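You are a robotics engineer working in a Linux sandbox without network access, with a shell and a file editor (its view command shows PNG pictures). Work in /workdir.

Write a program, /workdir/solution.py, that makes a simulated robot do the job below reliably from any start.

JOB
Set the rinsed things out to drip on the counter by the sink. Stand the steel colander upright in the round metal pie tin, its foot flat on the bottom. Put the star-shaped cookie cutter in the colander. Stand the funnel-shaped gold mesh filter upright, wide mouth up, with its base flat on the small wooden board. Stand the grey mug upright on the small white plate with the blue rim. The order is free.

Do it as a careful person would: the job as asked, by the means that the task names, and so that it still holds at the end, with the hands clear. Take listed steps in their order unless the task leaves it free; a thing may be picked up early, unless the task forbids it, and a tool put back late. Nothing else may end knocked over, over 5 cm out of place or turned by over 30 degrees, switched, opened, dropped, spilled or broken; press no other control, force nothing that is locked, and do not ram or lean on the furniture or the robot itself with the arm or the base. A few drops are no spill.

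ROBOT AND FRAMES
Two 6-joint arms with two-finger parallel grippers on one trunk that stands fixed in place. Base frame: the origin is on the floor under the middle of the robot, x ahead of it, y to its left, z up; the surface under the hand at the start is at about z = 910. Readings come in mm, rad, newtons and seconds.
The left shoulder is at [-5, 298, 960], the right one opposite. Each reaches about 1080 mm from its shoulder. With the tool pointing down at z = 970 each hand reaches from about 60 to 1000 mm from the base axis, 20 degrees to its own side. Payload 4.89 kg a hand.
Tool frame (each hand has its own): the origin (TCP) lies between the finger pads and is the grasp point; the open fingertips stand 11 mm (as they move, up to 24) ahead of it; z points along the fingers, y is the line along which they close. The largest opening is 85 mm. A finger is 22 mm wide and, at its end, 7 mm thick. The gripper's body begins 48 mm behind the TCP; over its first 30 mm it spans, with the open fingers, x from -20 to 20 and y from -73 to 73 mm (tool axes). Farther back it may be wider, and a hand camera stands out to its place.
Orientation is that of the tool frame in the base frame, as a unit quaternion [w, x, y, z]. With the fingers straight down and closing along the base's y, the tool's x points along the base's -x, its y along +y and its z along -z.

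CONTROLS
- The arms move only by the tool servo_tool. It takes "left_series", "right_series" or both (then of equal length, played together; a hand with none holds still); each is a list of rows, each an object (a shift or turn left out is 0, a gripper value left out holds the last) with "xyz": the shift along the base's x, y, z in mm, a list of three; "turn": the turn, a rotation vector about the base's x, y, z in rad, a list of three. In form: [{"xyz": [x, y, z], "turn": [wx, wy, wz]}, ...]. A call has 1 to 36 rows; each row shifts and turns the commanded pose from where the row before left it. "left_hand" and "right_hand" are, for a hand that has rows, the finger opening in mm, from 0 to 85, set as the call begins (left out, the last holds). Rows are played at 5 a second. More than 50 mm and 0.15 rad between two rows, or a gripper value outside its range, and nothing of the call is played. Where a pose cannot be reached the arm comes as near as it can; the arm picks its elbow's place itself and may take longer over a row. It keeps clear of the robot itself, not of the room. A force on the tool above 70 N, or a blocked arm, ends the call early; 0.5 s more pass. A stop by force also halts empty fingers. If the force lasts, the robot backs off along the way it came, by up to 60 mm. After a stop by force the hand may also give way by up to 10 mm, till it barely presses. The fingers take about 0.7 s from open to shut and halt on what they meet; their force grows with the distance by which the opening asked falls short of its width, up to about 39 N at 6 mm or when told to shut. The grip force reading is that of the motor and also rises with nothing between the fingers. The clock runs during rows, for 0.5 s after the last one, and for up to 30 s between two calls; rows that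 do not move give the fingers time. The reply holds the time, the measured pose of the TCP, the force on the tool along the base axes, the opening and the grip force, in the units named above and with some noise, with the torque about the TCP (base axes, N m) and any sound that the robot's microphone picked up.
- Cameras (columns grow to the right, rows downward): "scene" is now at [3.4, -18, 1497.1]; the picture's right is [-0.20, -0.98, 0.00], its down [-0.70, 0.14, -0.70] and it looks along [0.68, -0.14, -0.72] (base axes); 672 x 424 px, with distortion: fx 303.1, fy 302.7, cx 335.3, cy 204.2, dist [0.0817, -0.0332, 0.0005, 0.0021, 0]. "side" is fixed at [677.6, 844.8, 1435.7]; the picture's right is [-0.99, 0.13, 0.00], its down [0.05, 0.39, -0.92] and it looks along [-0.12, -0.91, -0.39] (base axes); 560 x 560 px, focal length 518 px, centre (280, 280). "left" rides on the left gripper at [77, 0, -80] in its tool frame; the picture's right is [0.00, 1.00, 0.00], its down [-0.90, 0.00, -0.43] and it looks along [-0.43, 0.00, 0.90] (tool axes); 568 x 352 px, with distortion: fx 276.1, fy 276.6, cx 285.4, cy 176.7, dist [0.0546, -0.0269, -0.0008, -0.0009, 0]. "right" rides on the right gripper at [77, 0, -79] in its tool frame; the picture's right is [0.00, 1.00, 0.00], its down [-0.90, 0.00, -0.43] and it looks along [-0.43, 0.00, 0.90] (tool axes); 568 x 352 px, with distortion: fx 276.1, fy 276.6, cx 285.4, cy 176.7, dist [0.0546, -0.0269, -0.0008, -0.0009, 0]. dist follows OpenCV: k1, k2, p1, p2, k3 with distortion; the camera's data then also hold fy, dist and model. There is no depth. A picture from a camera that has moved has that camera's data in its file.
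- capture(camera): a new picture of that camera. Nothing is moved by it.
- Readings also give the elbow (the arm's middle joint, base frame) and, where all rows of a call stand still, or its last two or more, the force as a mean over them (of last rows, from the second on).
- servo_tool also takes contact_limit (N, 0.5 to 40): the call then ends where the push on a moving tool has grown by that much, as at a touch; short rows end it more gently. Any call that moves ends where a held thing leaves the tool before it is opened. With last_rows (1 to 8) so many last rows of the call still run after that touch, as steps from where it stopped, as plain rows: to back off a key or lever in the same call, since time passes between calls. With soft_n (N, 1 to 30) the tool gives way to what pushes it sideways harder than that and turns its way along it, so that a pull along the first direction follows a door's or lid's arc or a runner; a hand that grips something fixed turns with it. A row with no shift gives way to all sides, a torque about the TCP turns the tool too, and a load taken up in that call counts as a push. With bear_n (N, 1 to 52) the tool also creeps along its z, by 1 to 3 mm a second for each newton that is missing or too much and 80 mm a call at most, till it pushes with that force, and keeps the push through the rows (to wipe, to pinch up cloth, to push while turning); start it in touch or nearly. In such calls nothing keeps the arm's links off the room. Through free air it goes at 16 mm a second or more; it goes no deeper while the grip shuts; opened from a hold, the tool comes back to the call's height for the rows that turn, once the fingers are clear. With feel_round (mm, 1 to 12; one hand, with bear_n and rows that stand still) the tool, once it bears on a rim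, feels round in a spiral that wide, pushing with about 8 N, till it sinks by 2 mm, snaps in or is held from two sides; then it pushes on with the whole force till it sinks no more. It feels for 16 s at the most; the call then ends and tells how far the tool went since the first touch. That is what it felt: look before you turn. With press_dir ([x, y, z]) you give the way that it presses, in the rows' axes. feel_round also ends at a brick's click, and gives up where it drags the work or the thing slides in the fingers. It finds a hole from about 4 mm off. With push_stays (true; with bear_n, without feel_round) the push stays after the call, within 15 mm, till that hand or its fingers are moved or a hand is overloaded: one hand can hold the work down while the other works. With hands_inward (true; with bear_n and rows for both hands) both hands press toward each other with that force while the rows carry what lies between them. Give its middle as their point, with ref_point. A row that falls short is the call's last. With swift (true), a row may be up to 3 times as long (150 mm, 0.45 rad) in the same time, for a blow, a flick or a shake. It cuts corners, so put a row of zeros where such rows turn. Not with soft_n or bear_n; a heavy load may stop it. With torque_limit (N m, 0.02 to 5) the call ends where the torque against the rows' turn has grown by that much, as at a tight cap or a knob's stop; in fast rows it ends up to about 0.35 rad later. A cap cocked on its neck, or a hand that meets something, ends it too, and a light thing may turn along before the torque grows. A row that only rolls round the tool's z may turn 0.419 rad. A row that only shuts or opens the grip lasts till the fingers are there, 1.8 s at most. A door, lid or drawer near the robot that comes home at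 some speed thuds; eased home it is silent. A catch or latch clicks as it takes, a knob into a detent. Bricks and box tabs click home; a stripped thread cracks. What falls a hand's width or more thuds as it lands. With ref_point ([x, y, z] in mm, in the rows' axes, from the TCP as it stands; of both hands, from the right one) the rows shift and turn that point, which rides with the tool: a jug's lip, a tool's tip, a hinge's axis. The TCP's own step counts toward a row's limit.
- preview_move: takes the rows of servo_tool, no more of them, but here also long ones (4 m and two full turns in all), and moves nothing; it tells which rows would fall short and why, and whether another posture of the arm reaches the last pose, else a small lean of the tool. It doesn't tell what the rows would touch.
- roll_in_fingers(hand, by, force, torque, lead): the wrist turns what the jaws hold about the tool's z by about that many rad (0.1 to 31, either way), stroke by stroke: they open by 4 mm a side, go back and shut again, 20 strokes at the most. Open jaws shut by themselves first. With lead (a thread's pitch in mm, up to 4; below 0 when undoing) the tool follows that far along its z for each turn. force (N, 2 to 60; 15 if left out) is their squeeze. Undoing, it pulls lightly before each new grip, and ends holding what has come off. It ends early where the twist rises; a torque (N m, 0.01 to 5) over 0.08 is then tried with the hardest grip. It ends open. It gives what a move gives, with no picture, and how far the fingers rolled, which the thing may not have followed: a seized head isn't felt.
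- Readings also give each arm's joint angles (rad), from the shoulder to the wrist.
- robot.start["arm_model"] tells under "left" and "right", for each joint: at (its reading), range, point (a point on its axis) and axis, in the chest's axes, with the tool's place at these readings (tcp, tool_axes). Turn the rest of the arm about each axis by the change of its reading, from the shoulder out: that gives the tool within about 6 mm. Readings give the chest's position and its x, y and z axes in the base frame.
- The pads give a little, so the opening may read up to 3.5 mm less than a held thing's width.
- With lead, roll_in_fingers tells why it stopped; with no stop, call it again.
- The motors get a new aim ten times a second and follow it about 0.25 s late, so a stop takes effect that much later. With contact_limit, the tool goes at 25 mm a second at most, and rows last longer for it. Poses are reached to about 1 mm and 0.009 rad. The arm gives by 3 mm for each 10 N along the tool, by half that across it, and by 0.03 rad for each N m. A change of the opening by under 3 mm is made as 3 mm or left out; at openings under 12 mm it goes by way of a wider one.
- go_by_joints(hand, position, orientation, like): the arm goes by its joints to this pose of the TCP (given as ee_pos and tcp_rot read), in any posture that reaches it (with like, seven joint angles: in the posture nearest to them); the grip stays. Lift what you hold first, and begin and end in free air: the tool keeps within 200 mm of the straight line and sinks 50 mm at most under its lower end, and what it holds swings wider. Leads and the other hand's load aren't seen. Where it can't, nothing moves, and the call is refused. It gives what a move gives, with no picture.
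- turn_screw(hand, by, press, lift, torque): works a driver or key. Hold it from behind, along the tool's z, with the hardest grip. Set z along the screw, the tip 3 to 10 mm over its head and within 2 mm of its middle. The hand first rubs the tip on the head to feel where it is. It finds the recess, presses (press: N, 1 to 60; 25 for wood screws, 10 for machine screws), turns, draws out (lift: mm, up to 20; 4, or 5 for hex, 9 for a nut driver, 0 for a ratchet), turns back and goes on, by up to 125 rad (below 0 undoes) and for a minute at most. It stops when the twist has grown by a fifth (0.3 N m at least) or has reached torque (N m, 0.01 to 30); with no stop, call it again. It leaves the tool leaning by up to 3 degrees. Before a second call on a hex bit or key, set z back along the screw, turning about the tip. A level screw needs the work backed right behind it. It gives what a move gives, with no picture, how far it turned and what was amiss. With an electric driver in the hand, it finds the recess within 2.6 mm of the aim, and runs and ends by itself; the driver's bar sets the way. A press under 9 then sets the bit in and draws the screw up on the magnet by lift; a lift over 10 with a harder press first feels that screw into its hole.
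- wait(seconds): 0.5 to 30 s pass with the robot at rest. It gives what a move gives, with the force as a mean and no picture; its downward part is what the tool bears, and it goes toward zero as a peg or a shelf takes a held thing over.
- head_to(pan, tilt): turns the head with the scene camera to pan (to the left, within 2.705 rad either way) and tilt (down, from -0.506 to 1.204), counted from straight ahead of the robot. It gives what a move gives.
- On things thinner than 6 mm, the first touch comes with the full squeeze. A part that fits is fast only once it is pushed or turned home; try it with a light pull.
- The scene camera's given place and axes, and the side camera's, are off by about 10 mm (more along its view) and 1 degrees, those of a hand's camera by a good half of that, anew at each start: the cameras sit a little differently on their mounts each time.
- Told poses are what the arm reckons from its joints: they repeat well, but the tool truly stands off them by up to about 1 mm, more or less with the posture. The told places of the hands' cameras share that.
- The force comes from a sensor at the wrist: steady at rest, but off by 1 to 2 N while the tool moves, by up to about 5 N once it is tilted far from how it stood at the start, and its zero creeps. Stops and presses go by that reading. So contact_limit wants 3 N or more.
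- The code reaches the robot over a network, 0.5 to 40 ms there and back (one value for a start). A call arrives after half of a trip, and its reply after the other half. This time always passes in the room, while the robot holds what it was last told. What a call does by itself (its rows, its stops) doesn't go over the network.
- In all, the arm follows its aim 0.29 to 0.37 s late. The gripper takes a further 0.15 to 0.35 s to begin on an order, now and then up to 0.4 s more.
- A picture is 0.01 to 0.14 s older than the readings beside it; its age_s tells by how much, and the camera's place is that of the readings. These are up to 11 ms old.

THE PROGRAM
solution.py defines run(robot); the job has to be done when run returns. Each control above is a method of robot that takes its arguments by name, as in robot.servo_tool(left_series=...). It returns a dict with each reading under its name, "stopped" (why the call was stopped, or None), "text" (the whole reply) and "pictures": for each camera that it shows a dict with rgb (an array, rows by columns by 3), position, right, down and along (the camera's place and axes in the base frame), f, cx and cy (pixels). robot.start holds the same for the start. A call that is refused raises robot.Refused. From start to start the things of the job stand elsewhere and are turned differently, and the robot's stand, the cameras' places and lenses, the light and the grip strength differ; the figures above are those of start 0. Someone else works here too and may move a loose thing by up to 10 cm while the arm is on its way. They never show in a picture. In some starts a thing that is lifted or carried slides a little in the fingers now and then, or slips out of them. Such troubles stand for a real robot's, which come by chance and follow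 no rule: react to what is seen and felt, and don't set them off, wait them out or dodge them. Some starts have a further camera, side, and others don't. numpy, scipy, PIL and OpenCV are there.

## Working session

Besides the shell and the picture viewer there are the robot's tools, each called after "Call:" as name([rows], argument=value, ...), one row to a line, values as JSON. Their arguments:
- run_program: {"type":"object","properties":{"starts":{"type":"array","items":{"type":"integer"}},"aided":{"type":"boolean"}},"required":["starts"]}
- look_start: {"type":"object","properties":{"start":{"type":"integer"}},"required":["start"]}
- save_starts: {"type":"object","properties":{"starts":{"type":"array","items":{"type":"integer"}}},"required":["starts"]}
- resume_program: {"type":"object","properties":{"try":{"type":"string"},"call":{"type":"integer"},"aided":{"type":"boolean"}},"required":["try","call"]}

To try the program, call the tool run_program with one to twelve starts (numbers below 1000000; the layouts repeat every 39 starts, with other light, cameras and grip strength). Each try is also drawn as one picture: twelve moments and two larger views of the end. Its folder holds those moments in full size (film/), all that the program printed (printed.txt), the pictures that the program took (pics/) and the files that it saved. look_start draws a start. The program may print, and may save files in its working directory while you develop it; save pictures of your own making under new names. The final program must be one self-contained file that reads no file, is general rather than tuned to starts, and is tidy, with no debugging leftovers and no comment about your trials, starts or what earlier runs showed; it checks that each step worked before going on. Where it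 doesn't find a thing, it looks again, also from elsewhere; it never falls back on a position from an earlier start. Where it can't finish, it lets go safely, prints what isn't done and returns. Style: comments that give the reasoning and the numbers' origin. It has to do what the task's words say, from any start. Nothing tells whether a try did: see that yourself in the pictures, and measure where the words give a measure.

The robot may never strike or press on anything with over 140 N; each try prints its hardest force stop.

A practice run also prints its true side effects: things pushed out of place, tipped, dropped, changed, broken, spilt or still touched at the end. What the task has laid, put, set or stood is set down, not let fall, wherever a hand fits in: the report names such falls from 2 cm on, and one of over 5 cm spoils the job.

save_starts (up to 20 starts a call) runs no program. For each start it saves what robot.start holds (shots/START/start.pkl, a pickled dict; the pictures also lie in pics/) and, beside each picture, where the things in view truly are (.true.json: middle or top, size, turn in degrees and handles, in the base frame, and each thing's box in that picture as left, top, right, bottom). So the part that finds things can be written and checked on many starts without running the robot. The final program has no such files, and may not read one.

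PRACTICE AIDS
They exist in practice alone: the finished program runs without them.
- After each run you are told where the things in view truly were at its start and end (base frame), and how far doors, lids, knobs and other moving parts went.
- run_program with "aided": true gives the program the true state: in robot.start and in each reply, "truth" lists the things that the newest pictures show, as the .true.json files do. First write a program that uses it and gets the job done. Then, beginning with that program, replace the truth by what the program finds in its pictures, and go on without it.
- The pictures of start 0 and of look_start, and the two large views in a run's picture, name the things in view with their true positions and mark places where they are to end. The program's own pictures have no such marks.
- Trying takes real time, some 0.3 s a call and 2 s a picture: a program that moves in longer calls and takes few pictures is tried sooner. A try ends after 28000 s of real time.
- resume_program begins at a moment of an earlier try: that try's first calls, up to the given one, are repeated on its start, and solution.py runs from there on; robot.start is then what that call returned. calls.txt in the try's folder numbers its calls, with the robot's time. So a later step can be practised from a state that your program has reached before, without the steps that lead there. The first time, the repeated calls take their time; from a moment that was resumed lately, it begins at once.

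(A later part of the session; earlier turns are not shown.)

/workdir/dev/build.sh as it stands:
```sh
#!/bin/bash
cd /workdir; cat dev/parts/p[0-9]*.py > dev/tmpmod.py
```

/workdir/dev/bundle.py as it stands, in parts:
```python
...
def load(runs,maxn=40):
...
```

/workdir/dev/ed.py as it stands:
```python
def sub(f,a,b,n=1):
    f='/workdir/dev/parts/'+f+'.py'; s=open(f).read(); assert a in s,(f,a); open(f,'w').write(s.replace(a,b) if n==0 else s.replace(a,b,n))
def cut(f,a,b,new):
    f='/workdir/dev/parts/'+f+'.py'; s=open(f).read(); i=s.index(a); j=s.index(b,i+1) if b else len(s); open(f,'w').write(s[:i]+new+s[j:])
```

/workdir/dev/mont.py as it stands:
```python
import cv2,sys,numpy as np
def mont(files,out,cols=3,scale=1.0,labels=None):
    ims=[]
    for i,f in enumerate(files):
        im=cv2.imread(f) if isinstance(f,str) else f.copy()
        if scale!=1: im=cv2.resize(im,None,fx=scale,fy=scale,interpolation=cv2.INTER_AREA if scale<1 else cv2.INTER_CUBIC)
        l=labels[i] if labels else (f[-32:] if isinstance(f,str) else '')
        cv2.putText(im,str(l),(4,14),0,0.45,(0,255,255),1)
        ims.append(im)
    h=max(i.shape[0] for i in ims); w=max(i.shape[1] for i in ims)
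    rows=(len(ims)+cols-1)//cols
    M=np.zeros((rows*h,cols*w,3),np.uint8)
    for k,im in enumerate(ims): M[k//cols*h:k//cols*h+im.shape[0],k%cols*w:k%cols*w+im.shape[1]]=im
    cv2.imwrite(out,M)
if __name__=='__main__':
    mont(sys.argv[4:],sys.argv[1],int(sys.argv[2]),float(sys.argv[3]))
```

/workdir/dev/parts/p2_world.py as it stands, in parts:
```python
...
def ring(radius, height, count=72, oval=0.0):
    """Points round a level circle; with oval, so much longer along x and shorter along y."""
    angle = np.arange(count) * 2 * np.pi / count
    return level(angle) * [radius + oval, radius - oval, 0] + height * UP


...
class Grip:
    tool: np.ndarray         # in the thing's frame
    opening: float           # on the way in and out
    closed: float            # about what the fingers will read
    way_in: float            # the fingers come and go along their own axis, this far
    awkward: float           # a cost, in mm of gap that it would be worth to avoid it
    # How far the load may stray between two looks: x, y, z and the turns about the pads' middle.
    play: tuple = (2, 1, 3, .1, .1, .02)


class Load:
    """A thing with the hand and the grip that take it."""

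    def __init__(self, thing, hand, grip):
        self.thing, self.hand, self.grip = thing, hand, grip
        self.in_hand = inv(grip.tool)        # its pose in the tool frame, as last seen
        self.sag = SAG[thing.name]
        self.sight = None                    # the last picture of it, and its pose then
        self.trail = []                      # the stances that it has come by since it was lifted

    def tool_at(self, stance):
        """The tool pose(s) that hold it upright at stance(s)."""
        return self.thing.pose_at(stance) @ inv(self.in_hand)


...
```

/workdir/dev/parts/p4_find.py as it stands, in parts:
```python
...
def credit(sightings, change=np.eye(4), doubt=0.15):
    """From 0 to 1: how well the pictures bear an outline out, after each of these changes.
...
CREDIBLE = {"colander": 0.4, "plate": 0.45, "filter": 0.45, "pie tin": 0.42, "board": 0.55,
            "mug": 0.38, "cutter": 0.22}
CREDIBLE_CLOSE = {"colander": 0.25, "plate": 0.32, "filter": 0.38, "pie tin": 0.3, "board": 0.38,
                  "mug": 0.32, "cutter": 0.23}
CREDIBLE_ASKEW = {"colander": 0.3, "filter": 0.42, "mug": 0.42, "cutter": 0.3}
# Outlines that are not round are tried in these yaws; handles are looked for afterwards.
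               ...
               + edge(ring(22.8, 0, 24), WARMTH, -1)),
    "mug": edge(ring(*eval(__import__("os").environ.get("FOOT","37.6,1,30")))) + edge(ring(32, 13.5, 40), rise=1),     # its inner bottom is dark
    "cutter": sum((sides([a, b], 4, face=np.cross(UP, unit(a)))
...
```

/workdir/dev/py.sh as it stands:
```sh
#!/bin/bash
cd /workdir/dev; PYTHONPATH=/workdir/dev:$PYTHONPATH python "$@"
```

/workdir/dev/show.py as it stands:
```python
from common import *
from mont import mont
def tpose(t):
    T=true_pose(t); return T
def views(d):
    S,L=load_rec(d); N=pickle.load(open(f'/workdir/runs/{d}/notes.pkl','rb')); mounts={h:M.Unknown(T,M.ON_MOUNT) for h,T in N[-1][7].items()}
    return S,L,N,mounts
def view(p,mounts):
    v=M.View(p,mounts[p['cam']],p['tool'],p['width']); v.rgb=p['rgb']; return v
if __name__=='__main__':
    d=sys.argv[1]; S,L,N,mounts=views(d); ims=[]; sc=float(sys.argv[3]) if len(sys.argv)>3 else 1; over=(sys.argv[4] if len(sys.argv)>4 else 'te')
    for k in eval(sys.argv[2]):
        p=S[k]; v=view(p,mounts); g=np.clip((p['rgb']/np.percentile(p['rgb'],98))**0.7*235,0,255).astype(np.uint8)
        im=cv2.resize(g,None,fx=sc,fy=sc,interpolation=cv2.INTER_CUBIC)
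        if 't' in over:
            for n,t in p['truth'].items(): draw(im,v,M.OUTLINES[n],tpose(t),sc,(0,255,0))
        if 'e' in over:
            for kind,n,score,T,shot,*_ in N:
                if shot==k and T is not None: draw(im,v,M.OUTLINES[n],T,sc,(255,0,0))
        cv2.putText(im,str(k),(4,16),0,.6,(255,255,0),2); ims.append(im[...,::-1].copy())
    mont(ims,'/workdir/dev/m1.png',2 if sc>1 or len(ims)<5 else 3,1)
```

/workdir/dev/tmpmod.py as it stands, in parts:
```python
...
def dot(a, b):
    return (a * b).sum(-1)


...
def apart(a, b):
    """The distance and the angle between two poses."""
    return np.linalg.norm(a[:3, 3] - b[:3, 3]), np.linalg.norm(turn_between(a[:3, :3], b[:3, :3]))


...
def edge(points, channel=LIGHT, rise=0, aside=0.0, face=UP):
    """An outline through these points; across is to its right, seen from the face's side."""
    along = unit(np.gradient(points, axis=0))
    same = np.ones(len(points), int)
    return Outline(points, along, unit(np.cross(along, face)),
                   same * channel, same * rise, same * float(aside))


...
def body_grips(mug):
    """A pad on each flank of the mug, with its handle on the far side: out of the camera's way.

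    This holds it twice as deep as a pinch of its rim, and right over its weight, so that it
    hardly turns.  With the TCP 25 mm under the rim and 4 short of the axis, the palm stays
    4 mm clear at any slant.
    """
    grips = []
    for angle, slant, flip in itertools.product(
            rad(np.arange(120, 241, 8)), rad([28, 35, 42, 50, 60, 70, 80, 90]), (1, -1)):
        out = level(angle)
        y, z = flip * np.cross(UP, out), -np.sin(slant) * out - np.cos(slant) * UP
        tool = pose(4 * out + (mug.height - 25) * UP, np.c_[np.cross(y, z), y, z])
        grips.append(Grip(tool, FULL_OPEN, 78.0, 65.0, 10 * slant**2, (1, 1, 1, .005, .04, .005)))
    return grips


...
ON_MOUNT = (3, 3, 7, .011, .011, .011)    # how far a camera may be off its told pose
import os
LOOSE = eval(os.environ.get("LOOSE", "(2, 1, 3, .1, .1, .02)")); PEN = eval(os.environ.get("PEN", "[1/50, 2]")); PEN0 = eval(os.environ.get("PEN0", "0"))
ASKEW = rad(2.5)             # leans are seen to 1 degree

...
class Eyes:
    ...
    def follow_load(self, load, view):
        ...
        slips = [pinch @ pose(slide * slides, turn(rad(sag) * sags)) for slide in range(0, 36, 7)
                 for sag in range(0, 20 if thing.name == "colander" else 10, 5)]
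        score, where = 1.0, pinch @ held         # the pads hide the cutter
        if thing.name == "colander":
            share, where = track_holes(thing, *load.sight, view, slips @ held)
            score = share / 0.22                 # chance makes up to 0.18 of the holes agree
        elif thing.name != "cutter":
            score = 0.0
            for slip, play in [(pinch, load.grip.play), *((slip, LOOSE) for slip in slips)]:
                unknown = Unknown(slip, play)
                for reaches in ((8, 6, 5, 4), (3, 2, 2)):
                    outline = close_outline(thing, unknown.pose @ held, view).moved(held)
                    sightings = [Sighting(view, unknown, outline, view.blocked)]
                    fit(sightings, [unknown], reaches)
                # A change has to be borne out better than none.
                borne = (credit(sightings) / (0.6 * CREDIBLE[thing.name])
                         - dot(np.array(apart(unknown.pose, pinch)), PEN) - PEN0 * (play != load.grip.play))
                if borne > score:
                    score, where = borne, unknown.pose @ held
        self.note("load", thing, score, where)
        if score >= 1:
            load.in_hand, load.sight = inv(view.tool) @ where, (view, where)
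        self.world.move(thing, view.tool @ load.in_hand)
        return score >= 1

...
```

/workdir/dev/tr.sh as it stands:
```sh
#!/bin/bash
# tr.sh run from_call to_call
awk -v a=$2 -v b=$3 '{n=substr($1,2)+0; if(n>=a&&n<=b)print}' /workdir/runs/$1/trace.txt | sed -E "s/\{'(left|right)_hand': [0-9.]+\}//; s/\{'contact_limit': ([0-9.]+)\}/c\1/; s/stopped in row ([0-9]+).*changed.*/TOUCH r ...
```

```bash
cd /workdir/dev; (V=1 FOOT=37.2,2,60 PEN0=0.1 ./py.sh t_rep2.py '020_start53,020_start67,019_*' mug "(.5,.5,.5,.003,.01,.003)"; MOD=tmpmod_old ./py.sh t_rep2.py '017_*,020_*' filter;  MOD=tmpmod_old ./py.sh t_rep2.py '017_*,016_*' mug ) > /tmp/o1 & (V=1 FOOT=37.2,2,60 PEN0=0.1 LOOSE="(2,1.5,3,.1,.1,.06)" ./py.sh t_rep2.py '020_start53,020_start67,019_*' mug "(.5,.5,.5,.003,.01,.003)"; ./py.sh t_rep2.py '017_*,020_*' filter;  FOOT=37.2,2,60 ./py.sh t_rep2.py '017_*,016_*' mug) > /tmp/o2; wait; cat /tmp/o1 /tmp/o2
```

```text
start4 
   B |1.7 1 2/0 |1.6 1 1/0 |1.9 2 1/1 |1.7 2 1/1 |1.9 1 1/1 |1.5 1 6/6 |1.6 1 6/6 |1.8 1 6/6
start23 
   B |2.3 1 0/0 |2.0 1 0/0 |1.6 2 0/1 |1.7 2 5/5 |1.1 2 6/5 |1.8 1 5/5
start49 
   B |2.1 1 0/0 |1.9 1 0/0 |1.9 1 0/1 |1.6 0 1/0 |1.7 2 1/0 |1.7 1 3/5 |1.7 1 4/5 |1.8 1 5/5
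start53 
   B |2.2 0 0/0 |1.8 1 2/1 |1.9 1 6/5 |1.7 7 7/4 |2.2 7 7/4 |1.1 5 4/8 |1.6 2 9/9 
   B |2.2 2 17/16 |1.9 3 15/14 |2.3 2 5/6 |2.4 3 5/6 |2.2 2 7/9 |2.2 2 7/9 |2.2 3 8/9 
   B |2.6 2 16/16 |2.7 2 16/16 |2.4 2 2/2 |2.5 2 1/2 |2.3 3 1/1 |2.4 2 3/4 |2.4 2 3/4 |2.5 2 3/4 |2.4 2 0/1 |2.4 2 0/1 |2.5 2 0/1 |2.4 1 0/1 |2.5 2 0/2 
   B |1.5 3 16/16 |1.9 4 13/13 |2.4 4 3/3 |2.6 4 2/2 |2.4 4 2/3
start67 
   B |2.1 2 0/0 |1.4 1 0/0 |1.1 1 1/1 |1.5 1 2/1 |1.6 2 2/1
body 59 score<1: 0 score p10 1.53 err mean 2.0 p90 3.6 max 7.2 lean err mean 0.8 p90 1.5 max 4.2
rim 162 score<1: 0 score p10 1.84 err mean 2.4 p90 4.0 max 5.2 lean err mean 0.5 p90 0.9 max 1.3
rim 141 score<1: 0 score p10 1.97 err mean 1.6 p90 2.6 max 6.4 lean err mean 1.0 p90 2.6 max 9.5
start4 
   B |1.7 1 2/0 |1.6 1 2/0 |1.9 1 1/1 |1.7 3 0/1 |1.8 1 1/1 |1.5 1 6/6 |1.7 1 6/6 |1.9 1 8/6
start23 
   B |2.3 1 0/0 |2.0 1 0/0 |1.6 2 0/1 |1.7 2 5/5 |1.1 2 6/5 |1.8 1 6/5
start49 
   B |2.1 1 0/0 |1.9 2 2/0 |1.8 1 2/1 |1.5 1 1/0 |1.6 2 1/0 |1.7 2 4/5 |1.7 2 4/5 |1.8 1 5/5
start53 
   B |2.2 0 0/0 |1.8 1 2/1 |2.0 1 6/5 |1.8 7 7/4 |2.3 7 7/4 |1.2 4 4/8 |1.7 0 9/9 
   B |2.3 3 17/16 |1.7 2 14/14 |2.3 1 5/6 |2.2 2 5/6 |2.1 2 8/9 |2.1 2 8/9 |2.0 2 8/9 
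   B |2.6 2 17/16 |2.7 1 17/16 |2.4 2 1/2 |2.4 1 1/2 |2.3 4 1/1 |2.4 3 3/4 |2.4 3 3/4 |2.5 3 3/4 |2.4 2 0/1 |2.4 2 0/1 |2.5 2 1/1 |2.4 1 0/1 |2.5 2 1/2 
   B |1.6 3 16/16 |1.8 3 13/13 |2.2 4 3/3 |2.4 3 2/2 |2.4 3 3/3
start67 
   B |2.1 2 0/0 |1.6 2 1/0 |1.1 2 1/1 |1.4 2 1/1 |1.5 1 3/1
body 59 score<1: 0 score p10 1.49 err mean 1.9 p90 3.0 max 6.7 lean err mean 0.8 p90 1.6 max 3.6
rim 162 score<1: 0 score p10 1.82 err mean 2.3 p90 3.9 max 5.5 lean err mean 0.5 p90 0.9 max 1.6
rim 141 score<1: 0 score p10 1.97 err mean 1.7 p90 3.5 max 9.3 lean err mean 0.6 p90 1.5 max 3.0
```

```bash
cd /workdir/dev; cat > /tmp/e.py <<'EOF'
from ed import *
sub('p4_find','edge(ring(*eval(__import__("os").environ.get("FOOT","37.6,1,30"))))','edge(ring(37.2, 2, 60))')
cut('p7_eyes','import os\nLOOSE','ASKEW = rad','''# How far a load may stray from a guess: x, y, z and the turns about the pads' middle.
FIRM, LOOSE = (.5, .5, .5, .003, .01, .003), (2, 1.5, 3, .1, .1, .05)
''')
sub('p7_eyes','[(pinch, load.grip.play), *','[(pinch, FIRM), *')
sub('p7_eyes','''                borne = (credit(sightings) / (0.6 * CREDIBLE[thing.name])
                         - dot(np.array(apart(unknown.pose, pinch)), PEN) - PEN0 * (play != load.grip.play))
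''','''                borne = (credit(sightings) / (0.55 * CREDIBLE[thing.name]) - 0.1 * (play is LOOSE)
                         - dot(np.array(apart(unknown.pose, pinch)), [1 / 50, 2]))
''')
cut('p2_world','''    # How far the load may stray between two looks''','\n\nclass Load','')
sub('p5_plan',', (1, 1, 1, .005, .04, .005)))','))')
EOF
./py.sh /tmp/e.py; bash build.sh; sed -i "/g.play=/d" t_rep2.py; grep -n -A8 "^class Grip" parts/p2_world.py
(./py.sh t_rep2.py '020_*,019_*,018_*' mug;  ./py.sh t_rep2.py '016_*,015_*' filter ) > /tmp/o1 & (./py.sh t_rep2.py '017_*,020_*' filter; ./py.sh t_rep2.py '017_*,016_*' mug; MOD=tmpmod_old ./py.sh t_rep2.py '016_*,015_*' filter ) > /tmp/o2; wait; cat /tmp/o1 /tmp/o2
```

```text
219:class Grip:
220-    tool: np.ndarray         # in the thing's frame
221-    opening: float           # on the way in and out
222-    closed: float            # about what the fingers will read
223-    way_in: float            # the fingers come and go along their own axis, this far
224-    awkward: float           # a cost, in mm of gap that it would be worth to avoid it
225-
226-
227-class Load:
rim 8 score<1: 0 score p10 2.30 err mean 1.7 p90 2.3 max 2.4 lean err mean 0.6 p90 1.1 max 1.1
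body 125 score<1: 0 score p10 1.59 err mean 1.9 p90 3.0 max 6.7 lean err mean 0.9 p90 1.9 max 3.8
rim 103 score<1: 0 score p10 2.20 err mean 1.8 p90 2.9 max 4.7 lean err mean 0.5 p90 0.8 max 1.5
rim 162 score<1: 0 score p10 1.95 err mean 2.2 p90 4.0 max 4.8 lean err mean 0.4 p90 0.8 max 1.0
rim 141 score<1: 0 score p10 2.15 err mean 1.3 p90 1.9 max 3.8 lean err mean 0.5 p90 1.0 max 1.8
rim 103 score<1: 0 score p10 2.02 err mean 2.0 p90 3.2 max 4.4 lean err mean 0.5 p90 0.8 max 1.4
```

```bash
cd /workdir/dev; cat t_conf.py; echo ------; cat t_ask2.py
```

```text
# replay confirm/load on recorded pictures, from the true pose (and from false poses)
from show import *
from cal import block
rng=np.random.default_rng(0)
def setup(p,mounts,note):
    w=M.World(); w.kitchen=note[8]
    for n,T in note[6].items(): w.things[n].pose=T
    v=view(p,mounts); block(v); e=M.Eyes(None,w); return w,v,e
if __name__=='__main__':
  for d in eval(sys.argv[1]):
    S,L,N,mounts=views(d); seen=[]
    for note in N:
        kind,n,score,T,k=note[:5]; p=S[k]
        if kind!='confirm' or n not in p['truth'] or (len(sys.argv)>2 and n not in sys.argv[2]): continue
        if any(M.apart(p['tool'],t)[0]<8 and n==m for t,m in seen): continue
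        seen.append((p['tool'],n))
        w,v,e=setup(p,mounts,note); th=w.things[n]; T0=true_pose(p['truth'][n]); res=[]; e.note=lambda kind,thing,s,T: res.append((s,T))
        th.pose=M.shifted(T0,[1.5,-1.5,0]); e.confirm(th,v)
        for i in range(16):
            th.pose=M.shifted(T0,M.level(i//4*np.pi/2+M.heading(T0)+(i%2)*.06)*(16,25,50,95)[i%4]); e.confirm(th,v)
        print(d,k,n,f'{res[0][0]:.2f} err',(res[0][1]-T0)[:3,3],'false',[round(float(max(r[0]*(M.apart(r[1],T0)[0]>7) for r in res[1+j::4])),2) for j in range(4)])
------
from t_askew import *
mode=sys.argv[2]
def per(e,th,V,T):
    but=[th,*e.world.holders(th)]; out=[]
    for v in V:
        o=M.close_outline(th,T,v,False); s,n=v.match(o,T,e.mask(v,T[2,3]+th.height/2,but)); out.append(f"{s/max(n,1):.2f}x{n/len(o.points):.1f}")
    return ' '.join(out)+f' lean {np.degrees(M.lean(T)):.0f} low {M.apply(T,th.hull)[:,2].min()-910:.0f}'
for i in eval(sys.argv[1]):
    d,k,name=CASES[i]; w,e,V,t=setup(d,k,name); th=w.things[name]; t0=time.time(); res=[]
    e.note=lambda kind,thing,s,T: res.append((kind,s,T))
    place=th.place+th.height/2*M.UP
    if mode=='true':
        ok=e.find_askew(th,V,place); r=[x for x in res if x[0]=='askew'][0]
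        print(i,d,name,ok,f'{time.time()-t0:.0f}s {r[1]:.2f}',err(th,th.pose,t),per(e,th,V,r[2]),flush=True)
    else:
        e.find_askew(th,V,place); out=[]
        for other in M.GOALS:
            o=w.things[other]
            if o is th or np.linalg.norm((o.place-place)[:2])<165+o.radius: continue
            P=o.pose; res.clear(); ok=e.find_askew(o,V,place); o.pose=P
            res[0][1]>.85 and print(i,other,f"{res[0][1]:.2f}",per(e,o,V,res[0][2]))
```

```bash
cd /workdir/dev; sed -n 1,40p t_askew.py; ./py.sh t_conf.py "[os.path.basename(d) for d in sorted(glob.glob('/workdir/runs/020_*')+glob.glob('/workdir/runs/017_*'))]" mug | cut -c1-110
```

```text
from show import *
CASES=[('014_start8',17,'cutter'),('014_start29',16,'cutter'),('014_start17',15,'cutter'),('014_start31',19,'cutter'),('014_start12',19,'cutter'),('014_start33',23,'cutter'),
('014_start8',26,'colander'),('014_start17',25,'colander'),('014_start24',27,'colander'),('014_start29',26,'colander'),('014_start0',27,'colander'),
('014_start24',36,'filter'),('014_start31',44,'filter'),('014_start33',41,'filter'),('014_start8',36,'filter'),
('014_start8',45,'mug'),('014_start24',46,'mug'),('014_start29',43,'mug')]
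def setup(d,k,name,n=3):
    S,L,N,mounts=views(d); note=[x for x in N if x[4]<=k][-1]
    w=M.World(); w.kitchen=note[8]; w.surveyed=True
    for nm,T in note[6].items(): w.things[nm].pose=T
    e=M.Eyes(None,w); e.mounts=mounts; V=[]
    for p in S[k-n+1:k+1]:
        v=view(p,mounts); st=p['state']
        w.arms={h:(M.joints_for(h,M.pose(st[h+'_ee_pos'],quat_to_R(st[h+'_tcp_rot']))),min(st[h+'_width'],85.)) for h in M.INWARD}
        e.mask_robot(v,p['cam']); V.append(v)
    t=None
    for p in S[k-n+1:k+1]: t=p['truth'].get(name,t)
    return w,e,V,t
def err(th,T,t):
    if t is None: return 'no truth'
    c=M.apply(T,np.array([[0,0,t['size'][2]/2]]))[0]-t['centre']
    return f"d{np.round(c).tolist()} tilt {np.degrees(M.lean(T)):.0f}/{t['tilt']}"
def candidates(e,th,V,reach=130):
    but=[th,*e.world.holders(th)]; seeds=[]
    def sight(u): return [M.Sighting(v,u,M.close_outline(th,u.pose,v,handle=False),e.mask(v,u.pose[2,3]+th.height/2,but)) for v in V]
    out=[]
    def ref(T,c):
        u=M.Unknown(T,(8,8,8,.15,.15,.15*(th.name=='cutter')))
        for reaches in (np.array([1.6,1.3,1])*(2+th.radius/25),(3,2.5,2,2)):
            s=sight(u); M.fit(s,[u],reaches)
        out.append((M.credit(s),c,0,u.pose))
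    for c,T in enumerate(M.askew_guesses(th,V,lambda view,h:e.mask(view,h,but),th.place,reach)[:20]): ref(T,c)
    top=M.pose(th.height*M.UP)
    for c in range(20,40):
        T=max(out,key=lambda x:x[0])[3]
        ref(T@top@M.pose(3*M.dice.normal(size=3),M.turn(4/th.radius*M.dice.normal(size=3)))@M.inv(top),c)
    return sorted(out,key=lambda x:-x[0])
if __name__=='__main__':
    ims=[]
    for i in eval(sys.argv[1]):
        d,k,name=CASES[i]; w,e,V,t=setup(d,k,name); th=w.things[name]; t0=time.time()
017_start38 57 mug 1.81 err [1.  0.8 0.2] false [0.56, 0.42, 0.46, 0.26]
017_start38 58 mug 1.67 err [0.8 0.6 0.4] false [0.56, 0.52, 0.19, 0.29]
017_start38 66 mug 1.93 err [ 0.8 -1.5  0.3] false [0.47, 0.46, 0.42, 0.04]
017_start38 70 mug 1.73 err [ 0.3 -0.5 -0.1] false [0.44, 0.45, 0.27, 0.04]
017_start39 40 mug 1.77 err [ 0.8 -1.6  0.3] false [1.24, 0.46, 0.5, 0.45]
017_start39 41 mug 1.81 err [ 1.6 -0.8 -0.7] false [0.93, 0.92, 0.66, 0.55]
017_start39 48 mug 1.68 err [ 1.8 -0.5  0.2] false [1.24, 0.34, 0.28, 0.19]
017_start39 52 mug 1.98 err [-0.9  1.3  0.1] false [0.66, 0.44, 0.38, -0.09]
017_start40 48 mug 1.53 err [1.  0.3 0.3] false [0.51, 0.47, 0.26, 0.31]
017_start40 49 mug 1.57 err [0.9 0.3 0.3] false [0.67, 0.71, 0.53, 0.7]
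017_start40 58 mug 1.72 err [0.9 0.2 0.5] false [0.5, 0.32, 0.18, 0.28]
017_start40 62 mug 1.88 err [-0.5 -2.3 -0.1] false [0.72, 0.52, 0.73, 0.05]
017_start41 40 mug 1.76 err [ 0.9  0.9 -0.2] false [0.21, 0.6, 0.34, 0.43]
017_start41 41 mug 1.81 err [ 1.2  1.2 -0.2] false [1.03, 1.06, 0.58, 0.25]
017_start41 50 mug 1.84 err [ 1.8  0.9 -0. ] false [0.21, 0.39, 0.3, 0.15]
017_start41 54 mug 1.77 err [-1.5 -0.7 -0.2] false [0.63, 0.49, 0.69, 0.06]
017_start43 38 mug 1.74 err [ 1.5 -0.1  0.3] false [0.35, 0.53, 0.17, 0.17]
017_start43 39 mug 1.68 err [1.5 0.1 0.3] false [0.97, 1.16, 0.73, 0.43]
017_start43 45 mug 1.63 err [ 2.1 -0.2  0.4] false [0.37, 0.31, 0.23, 0.29]
017_start43 49 mug 1.90 err [ 0.6 -0.6  0. ] false [0.65, 0.45, 0.37, 0.04]
017_start44 45 mug 1.55 err [ 0.8 -0.2  0.6] false [0.58, 0.46, 0.39, 0.38]
017_start44 46 mug 1.38 err [ 0.2 -0.   1. ] false [0.72, 0.87, 0.79, 0.72]
017_start44 52 mug 1.32 err [-0.2 -0.9  0.6] false [0.52, 0.41, 0.55, 0.49]
017_start44 56 mug 1.89 err [-1.8 -1.  -0.1] false [0.82, 0.54, 0.68, 0.4]
017_start45 39 mug 1.90 err [ 0.3 -0.1  0.2] false [0.51, 0.82, 0.15, 0.46]
017_start45 40 mug 1.97 err [ 0.1 -0.2  0.5] false [0.53, 0.8, 0.68, 0.3]
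017_start45 48 mug 1.95 err [ 0.2 -0.3  0.5] false [0.36, 0.61, 0.17, 0.25]
017_start45 52 mug 2.00 err [-1.5 -0.6 -0.1] false [0.69, 0.69, 0.85, 0.17]
017_start46 49 mug 1.88 err [ 0.3 -0.2 -0.2] false [0.49, 0.71, 0.47, 0.44]
017_start46 50 mug 1.98 err [ 0.6 -0.2 -0.5] false [0.4, 0.71, 0.69, 0.2]
017_start46 58 mug 2.01 err [ 0.8  0.4 -0. ] false [0.28, 0.56, 0.43, 0.12]
017_start46 62 mug 1.88 err [ 0.1  0.2 -0.1] false [0.7, 0.62, 0.48, 0.16]
017_start47 38 mug 1.53 err [2.2 0.1 0.1] false [0.53, 0.39, 0.15, 0.15]
017_start47 39 mug 1.67 err [ 2.  -0.1  0.4] false [0.67, 0.68, 0.23, 0.6]
017_start47 45 mug 1.89 err [ 1.5 -1.4  0.3] false [0.48, 0.43, 0.24, 0.15]
017_start47 49 mug 1.92 err [ 0.3 -0.7 -0. ] false [0.75, 0.41, 0.54, 0.23]
017_start48 38 mug 1.62 err [ 1.9 -0.2  0.6] false [0.49, 0.75, 0.45, 0.33]
017_start48 39 mug 1.83 err [ 1.3 -0.7  1.1] false [1.14, 1.12, 1.06, 0.88]
017_start48 47 mug 1.77 err [ 0.8 -0.9  0.9] false [0.48, 0.85, 0.46, 0.27]
017_start48 51 mug 1.95 err [-0.4 -1.1  0.1] false [0.59, 0.53, 0.12, -0.05]
017_start49 39 mug 1.55 err [ 1.5 -0.3  0.1] false [0.34, 0.34, 0.07, 0.45]
017_start49 40 mug 1.60 err [ 1.6 -0.2  0.1] false [0.36, 0.5, 0.42, 0.26]
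017_start50 42 mug 1.73 err [ 0.5  0.2 -0.2] false [0.47, 0.41, 0.43, 0.26]
017_start50 43 mug 1.89 err [0.7 0.4 0.1] false [1.17, 1.15, 0.78, 0.58]
017_start50 51 mug 1.89 err [-0.3 -0.4  0.2] false [0.49, 0.31, 0.54, 0.08]
017_start50 55 mug 1.98 err [ 0.1  1.4 -0.1] false [0.88, 0.41, 0.21, 0.09]
020_start53 44 mug 1.70 err [ 0.5 -0.1  0.2] false [0.91, 0.6, 0.4, 0.21]
020_start53 45 mug 1.66 err [0.5 0.  0.1] false [0.77, 0.61, 0.27, 0.19]
020_start53 56 mug 0.02 err [ 3.5 -0.4 -0. ] false [0.2, 0.2, 0.11, 0.14]
020_start53 57 mug -0.14 err [-0.3 -2.7 -0. ] false [0.04, 0.28, 0.12, 0.09]
020_start53 61 mug 0.34 err [ 0.5 -1.4  0.1] false [0.64, 0.64, 0.01, 0.41]
020_start53 77 mug 0.32 err [ 2.8 -0.4 -0. ] false [0.18, 0.21, 0.05, 0.73]
020_start53 78 mug 0.10 err [ 1.7 -0.1  0. ] false [0.08, 0.1, -0.05, 0.27]
020_start53 82 mug 0.54 err [2.2 1.1 0. ] false [0.5, 0.37, 0.08, 0.15]
020_start53 100 mug -0.18 err [ 0.5 -1.2 -0. ] false [-0.04, -0.09, -0.08, 0.97]
020_start53 107 mug 1.55 err [0.6 0.6 0.3] false [0.64, 0.26, 0.27, 0.42]
020_start53 111 mug 1.51 err [-1.7  0.8 -0.1] false [0.59, 0.45, 0.69, -0.05]
020_start54 37 mug 1.64 err [0.4 0.  0.9] false [1.01, 1.0, 0.66, 0.66]
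020_start54 38 mug 1.22 err [ 0.5 -0.1  0.5] false [0.63, 0.82, 0.26, 0.2]
020_start54 45 mug 1.66 err [1.3 0.8 0.9] false [1.1, 0.53, 0.42, 0.6]
020_start54 49 mug 1.92 err [0.6 1.8 0.1] false [0.55, 0.39, 0.65, 0.0]
020_start56 38 mug 1.49 err [-1.3 -0.2 -0.2] false [1.04, 0.76, 0.51, 0.53]
020_start56 39 mug 1.29 err [-1.2 -0.2  0.3] false [0.35, 0.21, 0.35, 0.32]
020_start56 45 mug 1.76 err [ 0.1 -0.6 -0.2] false [0.85, 0.61, 0.6, 0.59]
020_start56 49 mug 1.93 err [-0.6 -1.8  0. ] false [0.51, 0.41, 0.6, -0.07]
020_start57 44 mug 1.71 err [ 1.8 -0.6  0.5] false [0.54, 0.83, 0.27, 0.3]
020_start57 45 mug 1.63 err [ 2.1 -0.4  0.4] false [0.69, 0.59, 0.2, 0.42]
020_start57 51 mug 1.82 err [2.8 0.4 0.8] false [0.43, 1.03, 0.56, 0.6]
020_start57 55 mug 1.87 err [-1.4  0.3 -0.2] false [0.53, 0.17, 0.57, 0.02]
020_start57 60 mug 1.92 err [-1.6  0.5 -0.2] false [0.58, 0.34, 0.65, 0.18]
020_start59 47 mug 1.71 err [-0.8 -2.1  0.6] false [0.83, 0.75, 0.54, 0.59]
020_start59 48 mug 1.61 err [ 0.  -0.7  0.6] false [0.48, 0.42, 0.18, 0.19]
020_start59 54 mug 1.51 err [-0.4  1.6 -0.2] false [0.64, 0.58, 0.63, 0.58]
020_start59 58 mug 2.03 err [-0.8 -0.1 -0.1] false [0.64, 0.57, 0.9, 0.08]
020_start60 38 mug 1.55 err [-0.   2.1  0.1] false [0.77, 0.76, 0.55, 0.5]
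020_start60 39 mug 1.38 err [0.2 1.8 0.3] false [0.31, 0.31, 0.17, 0.19]
020_start60 46 mug 1.66 err [0.7 2.  0. ] false [0.88, 0.63, 0.59, 0.5]
020_start60 50 mug 1.95 err [-0.9  2.  -0. ] false [0.68, 0.49, 0.64, 0.15]
020_start61 46 mug 1.53 err [ 0.1  1.1 -0.6] false [0.8, 0.61, 0.55, 0.32]
020_start61 47 mug 1.34 err [0.2 0.6 0.2] false [0.39, 0.28, 0.14, 0.47]
020_start61 53 mug 1.64 err [ 0.9  0.2 -0.4] false [0.79, 0.71, 0.72, 0.37]
020_start61 57 mug 1.89 err [-0.4 -0.2 -0.1] false [0.59, 0.38, 0.7, 0.05]
020_start62 39 mug 1.50 err [-1.5 -1.9 -0.6] false [0.89, 0.63, 0.48, 0.33]
020_start62 40 mug 1.53 err [-0.9 -1.2 -0. ] false [0.34, 0.24, 0.26, 0.56]
020_start62 46 mug 1.58 err [-1.4 -1.  -0.3] false [0.97, 0.81, 0.64, 0.39]
020_start62 50 mug 1.86 err [-3.5 -1.  -0.2] false [0.87, 0.55, 0.73, -0.0]
020_start65 40 mug 1.68 err [1.3 0.5 0.5] false [0.56, 0.27, 0.33, 0.27]
020_start65 41 mug 1.83 err [1.4 0.4 0.8] false [0.57, 0.77, 0.5, 0.05]
020_start65 50 mug 1.70 err [3.  0.2 0.5] false [0.39, 0.25, 0.4, -0.01]
020_start65 54 mug 1.95 err [0.5 0.9 0.1] false [0.64, 0.52, 0.37, 0.31]
020_start66 43 mug 1.38 err [-0.6 -1.3  0.7] false [0.79, 0.76, 0.45, 0.4]
020_start66 44 mug 1.33 err [ 0.2 -0.3  0.1] false [0.52, 0.68, 0.17, 0.17]
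020_start66 52 mug 1.74 err [0.7 0.9 0.4] false [1.03, 0.53, 0.54, 0.51]
020_start66 56 mug 1.87 err [-0.4 -0.6  0.2] false [0.62, 0.53, 0.62, 0.08]
020_start67 37 mug 1.47 err [-0.2 -3.5  0.6] false [1.1, 0.75, 0.72, 0.32]
020_start67 38 mug 1.53 err [ 1.2 -0.9  0.2] false [0.56, 0.37, 0.17, 0.35]
020_start67 44 mug 1.22 err [-0.6 -3.3  0. ] false [0.81, 0.68, 0.7, 0.54]
020_start67 48 mug 1.79 err [ 0.1 -0.9  0.1] false [0.49, 0.36, 0.41, -0.0]
020_start68 39 mug 1.39 err [-1.1  0.4  0.2] false [1.02, 0.87, 0.51, 0.36]
020_start68 40 mug 1.16 err [-0.8  1.5  0.2] false [0.66, 0.66, 0.31, 0.26]
020_start68 46 mug 1.31 err [-0.8  0.8  0.1] false [0.86, 0.82, 0.72, 0.6]
020_start68 50 mug 1.74 err [-1.1 -0.4 -0.2] false [0.48, 0.56, 0.62, -0.06]
```

```bash
cd /workdir/dev; sed -i 's/"mug": 0.32, "cutter": 0.23}/"mug": 0.35, "cutter": 0.23}/' parts/p4_find.py; bash build.sh; sed -i "s/('014_start29',43,'mug')\]/('014_start29',43,'mug'),('020_start53',55,'mug'),('020_start53',76,'mug'),('020_start53',99,'mug')]/" t_askew.py; ./py.sh t_ask2.py "range(15,21)" true > /tmp/o1 & ./py.sh t_ask2.py "[0,1,6,7,11,12]" false > /tmp/o2; wait; cat /tmp/o1 /tmp/o2
```

```text
15 014_start8 mug True 9s 1.11 d[-7.0, 18.0, 8.0] tilt 19/19 0.69x1.0 0.72x1.0 0.58x1.0 lean 19 low 4
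16 014_start24 mug True 9s 1.23 d[-4.0, -18.0, 6.0] tilt 19/18 0.75x1.0 0.64x1.0 0.80x1.0 lean 19 low 4
17 014_start29 mug True 9s 1.08 d[3.0, -18.0, -1.0] tilt 3/3 0.62x1.0 0.69x1.0 0.58x1.0 lean 3 low 10
18 020_start53 mug True 8s 1.04 d[-8.0, -15.0, -7.0] tilt 18/17 0.72x1.0 0.59x1.0 0.45x1.0 lean 18 low -1
19 020_start53 mug True 9s 1.03 d[-12.0, -14.0, -3.0] tilt 16/16 0.71x1.0 0.51x1.0 0.63x1.0 lean 16 low 2
20 020_start53 mug True 10s 1.07 d[-13.0, -13.0, -6.0] tilt 18/16 0.67x1.0 0.62x1.0 0.51x1.0 lean 18 low -1
12 cutter 1.13 0.44x0.1 0.92x0.2 0.27x0.1 lean 59 low -12
```

```bash
cd /workdir/dev; sed -e "s/for other in M.GOALS:/for other in ['mug']:/; s/res\[0\]\[1\]>.85 and //" t_ask2.py > t_ask3.py;  ./py.sh t_ask3.py "range(0,8)" false > /tmp/o1 & ./py.sh t_ask3.py "range(8,15)" false > /tmp/o2; wait; cat /tmp/o1 /tmp/o2
```

```text
0 mug 0.48 -0.06x0.4 0.37x0.6 0.35x1.0 lean 65 low 4
1 mug 0.77 0.60x0.7 0.47x0.4 0.40x0.8 lean 81 low 7
2 mug 0.41 0.15x1.0 0.16x1.0 0.29x1.0 lean 40 low -2
3 mug 0.54 0.57x0.5 0.65x0.2 0.04x0.2 lean 79 low 7
4 mug 0.45 0.21x1.0 0.23x0.2 0.35x1.0 lean 108 low -5
5 mug 0.60 0.23x0.4 0.00x0.0 0.66x0.5 lean 80 low -8
6 mug 0.43 0.53x0.5 0.00x0.0 0.17x0.3 lean 86 low 27
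7 mug 0.43 0.47x0.1 0.57x0.0 0.71x0.3 lean 47 low 49
8 mug 0.32 0.28x1.0 0.07x0.3 0.27x0.1 lean 30 low 3
9 mug 0.36 0.25x0.2 0.00x0.0 0.42x0.5 lean 81 low 30
10 mug 0.56 0.53x0.8 0.63x0.0 0.25x0.2 lean 83 low 37
11 mug 0.70 0.20x0.7 0.69x0.7 0.39x1.0 lean 121 low -4
12 mug 0.41 0.21x1.0 0.24x1.0 0.26x1.0 lean 97 low 6
13 mug 0.83 0.36x1.0 0.68x0.4 0.55x0.9 lean 85 low -5
14 mug 0.44 0.08x1.0 0.09x1.0 0.48x1.0 lean 42 low 10
```

```bash
cd /workdir/dev; sed -i 's/"filter": 0.42, "mug": 0.42, "cutter": 0.3}/"filter": 0.42, "mug": 0.39, "cutter": 0.3}/' parts/p4_find.py; bash build.sh; cat low.sh; bash low.sh '020_*' | cut -c1-170 | grep -v start53; cat ../runs/020_start61/printed.txt ../runs/020_start59/printed.txt | cut -c1-150
```

```text
#!/bin/bash
# low.sh 'NNN_*' : notes with low scores
for d in /workdir/runs/$1; do awk -v d=$(basename $d) '($3=="confirm"&&$(NF>0)!=""){s=($4=="pie")?$6:$5; if(s<0.95)print d,$0} ($3=="load"){if($5<1.25&&$4!="cutter")print d,$0} ($3=="find"){s=($4=="pie")?$6:$5; if(s<1.12)print d,$0}' $d/trace.txt; done | sed -E 's/, / /g; s/ lean 0.0//; s/ tilt 0//; s/ at \[[^]]*\]//' | cut -c1-130
020_start57 #60 p24 find cutter 1.00 yaw 30 err [3.9 -0.3 0.1] true yaw 179
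020_start59 #18 p7 find colander 0.89 yaw 0 err [1.3 -1.1 0.4] true yaw -1
020_start59 #18 p7 find plate 0.96 yaw 0 err [0.2 -0.1 1.3] true yaw -13
020_start59 #18 p7 find mug 0.99 yaw 0 err [26.8 -13.5 -0.2] true yaw 110
020_start59 #20 p8 find colander 0.89 yaw 0 err [1.3 -1.1 0.4] true yaw -1
020_start59 #20 p8 find plate 1.09 yaw 0 err [-0.3 0.5 1.7] true yaw -13
020_start59 #20 p8 find mug 0.99 yaw 0 err [26.8 -13.5 -0.2] true yaw 110
020_start59 #23 p9 find colander 0.89 yaw 0 err [1.3 -1.1 0.4] true yaw -1
020_start59 #23 p9 find mug 0.99 yaw 0 err [26.8 -13.5 -0.2] true yaw 110
020_start59 #26 p10 find colander 0.90 yaw 0 err [1.5 -0.9 0.0] true yaw -1
020_start59 #26 p10 find mug 0.99 yaw 0 err [26.8 -13.5 -0.2] true yaw 110
020_start59 #29 p11 find colander 0.90 yaw 0 err [1.5 -0.9 0.0] true yaw -1
020_start59 #29 p11 find mug 0.99 yaw 0 err [26.8 -13.5 -0.2] true yaw 110
020_start59 #32 p12 find mug 0.99 yaw 0 err [26.8 -13.5 -0.2] true yaw 110
020_start59 #141 p55 confirm cutter 0.90 yaw -4 err [-8.2 -9.1 1.0] true yaw 171
020_start61 #73 p30 confirm pie tin 0.00 yaw -0 err [-0.3 -0.3 -0.1] true yaw 121
020_start61 #75 p31 find pie tin 0.83 yaw -0 err [-12.5 10.0 -0.0] true yaw 121
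020_start61 #83 p34 confirm pie tin 0.00 yaw -0 err [0.2 -0.8 0.1] true yaw 121
020_start62 #121 p47 confirm cutter 0.63 yaw 55 err [-11.0 23.3 0.7] true yaw -123
020_start66 #18 p7 find pie tin 1.06 yaw -0 err [0.1 -1.8 0.0] true yaw 87
020_start66 #49 p20 confirm cutter 0.67 yaw 8 err [-0.1 -3.1 0.4] true yaw 80
020_start67 #101 p41 load mug 1.17 yaw 107 lean 0.9 err [0.1 -0.1 2.6] true yaw 106 tilt 1
```

```bash
cd /workdir/dev; ./py.sh show.py 020_start59 "[3,4,5,6,7,13]" 1 x; cp m1.png m2.png; ./py.sh show.py 020_start61 "[29,30,31,34]" 1 e; bash tr.sh 020_start61 66 95 170
```

```text
#66 t125.0 r n8 -> [425.1 -423.0 1078.8] F[-0.6 0.3 -3.1] w6.0 
#67 p28 load colander 4.43 at [494.2 -338.7 973.6] yaw 99 lean 0.4 err [-0.3 0.2 0.1] true yaw -82
#68 t127.3 r n8 -> [383.8 -522.0 1078.0] F[-0.2 -0.1 -4.1] w6.0 
#69 p29 load colander 4.31 at [447.7 -435.7 971.6] yaw 101 lean 0.4 err [0.1 -0.4 1.1] true yaw -79
#69 p29 confirm pie tin 1.62 at [447.7 -435.3 909.9] yaw -0 err [-0.3 -0.3 -0.1] true yaw 121
#70 t128.6 r n3 c4.0 -> [383.6 -522.1 1077.0] F[-0.1 -0.3 -4.6] w6.0 
#71 t131.1 r n8 c4.0 -> [382.8 -522.4 1036.0] F[0.1 -0.4 -3.9] w6.0 
#72 t134.6 r n21 c4.0 -> [382.1 -522.5 1020.0] F[0.4 0.0 -3.9] w6.0 TOUCH r15
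#73 p30 load colander 4.17 at [446.8 -435.2 914.8] yaw 101 lean 0.3 err [-0.4 -0.5 0.3] true yaw -79
#73 p30 touch colander 0.32 at [446.8 -435.2 914.8] yaw 101 lean 0.3 err [-0.4 -0.5 0.3] true yaw -79
#73 p30 confirm pie tin 0.00 at [447.7 -435.3 909.9] yaw -0 err [-0.3 -0.3 -0.1] true yaw 121
#74 t137.3 r n10 -> [383.1 -522.3 1077.4] F[-0.8 -0.1 -3.4] w6.0 
#75 p31 load colander 4.00 at [447.5 -434.9 971.6] yaw 101 lean 0.1 err [-0.4 -0.0 0.1] true yaw -79
#75 p31 find pie tin 0.83 at [435.5 -425.0 910.0] yaw -0 err [-12.5 10.0 -0.0] true yaw 121
#76 t142.5 r n16 c4.0 -> [424.5 -423.4 1078.7] F[-0.7 0.1 -3.8] w6.0 
#77 p32 load colander 4.28 at [493.2 -339.7 972.7] yaw 99 lean 0.4 err [-0.1 -0.4 0.2] true yaw -82
#77 p32 find pie tin 1.16 at [447.8 -434.9 910.2] yaw -0 err [-0.2 0.1 0.2] true yaw 121
#78 t145.0 r n8 -> [379.9 -519.3 1078.6] F[0.0 1.2 -4.4] w6.0 
#79 p33 load colander 4.20 at [448.2 -435.5 973.0] yaw 98 lean 0.2 err [-0.7 -0.6 0.5] true yaw -82
#79 p33 confirm pie tin 1.45 at [448.2 -435.8 910.1] yaw -0 err [0.2 -0.8 0.1] true yaw 121
#80 t146.3 r n3 c4.0 -> [380.0 -519.3 1078.6] F[0.0 1.1 -4.2] w6.0 
#81 t148.8 r n8 c4.0 -> [379.1 -519.4 1036.9] F[0.0 0.2 -3.9] w6.0 
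#82 t152.3 r n21 c4.0 -> [378.9 -520.0 1020.6] F[0.3 -0.5 -3.3] w6.0 TOUCH r15
#83 p34 load colander 4.05 at [447.9 -436.5 914.5] yaw 98 lean 0.2 err [-0.2 -0.3 -0.0] true yaw -82
#83 p34 touch colander -0.29 at [447.9 -436.5 914.5] yaw 98 lean 0.2 err [-0.2 -0.3 -0.0] true yaw -82
#83 p34 confirm pie tin 0.00 at [448.2 -435.8 910.1] yaw -0 err [0.2 -0.8 0.1] true yaw 121
#84 t153.9 r n1 -> [378.9 -520.0 1020.6] F[0.1 -0.7 -0.7] w44.0 
#85 t157.5 r n11 c8.0 -> [380.0 -545.2 1084.4] F[-0.3 0.1 -0.4] w44.0 
#86 p35 confirm colander 2.39 at [447.8 -436.5 914.8] yaw 98 err [-0.2 -0.5 1.3] true yaw -82
#87 t163.7 r n20 -> [614.5 -120.3 1160.1] F[-2.0 -0.3 0.9] w30.0 
#88 t165.5 r n6 -> [614.1 -120.8 1020.3] F[-1.6 0.0 0.8] w30.0 
#89 p36 confirm filter 1.89 at [684.3 -144.7 910.3] yaw -0 err [-0.7 0.3 -0.2] true yaw -174
#90 t166.8 r n3 c4.0 -> [613.3 -117.9 1020.6] F[-1.9 0.4 0.4] w30.0 
#91 t169.7 r n9 c4.0 -> [640.0 -116.0 977.2] F[-2.0 0.3 1.0] w30.0 
#92 p37 confirm filter 1.84 at [684.3 -144.4 910.2] yaw -0 err [-0.7 0.6 -0.3] true yaw -174
#93 t171.2 r n1 -> [639.8 -116.1 977.7] F[-1.9 0.3 2.1] w6.4 
#94 p38 load filter 2.46 at [682.8 -143.6 911.5] yaw -0 lean 1.5 err [-1.8 0.2 1.0] true yaw -172 tilt 1
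#95 t173.0 r n5 -> [638.9 -117.6 998.4] F[-2.2 0.8 0.3] w6.4 
```

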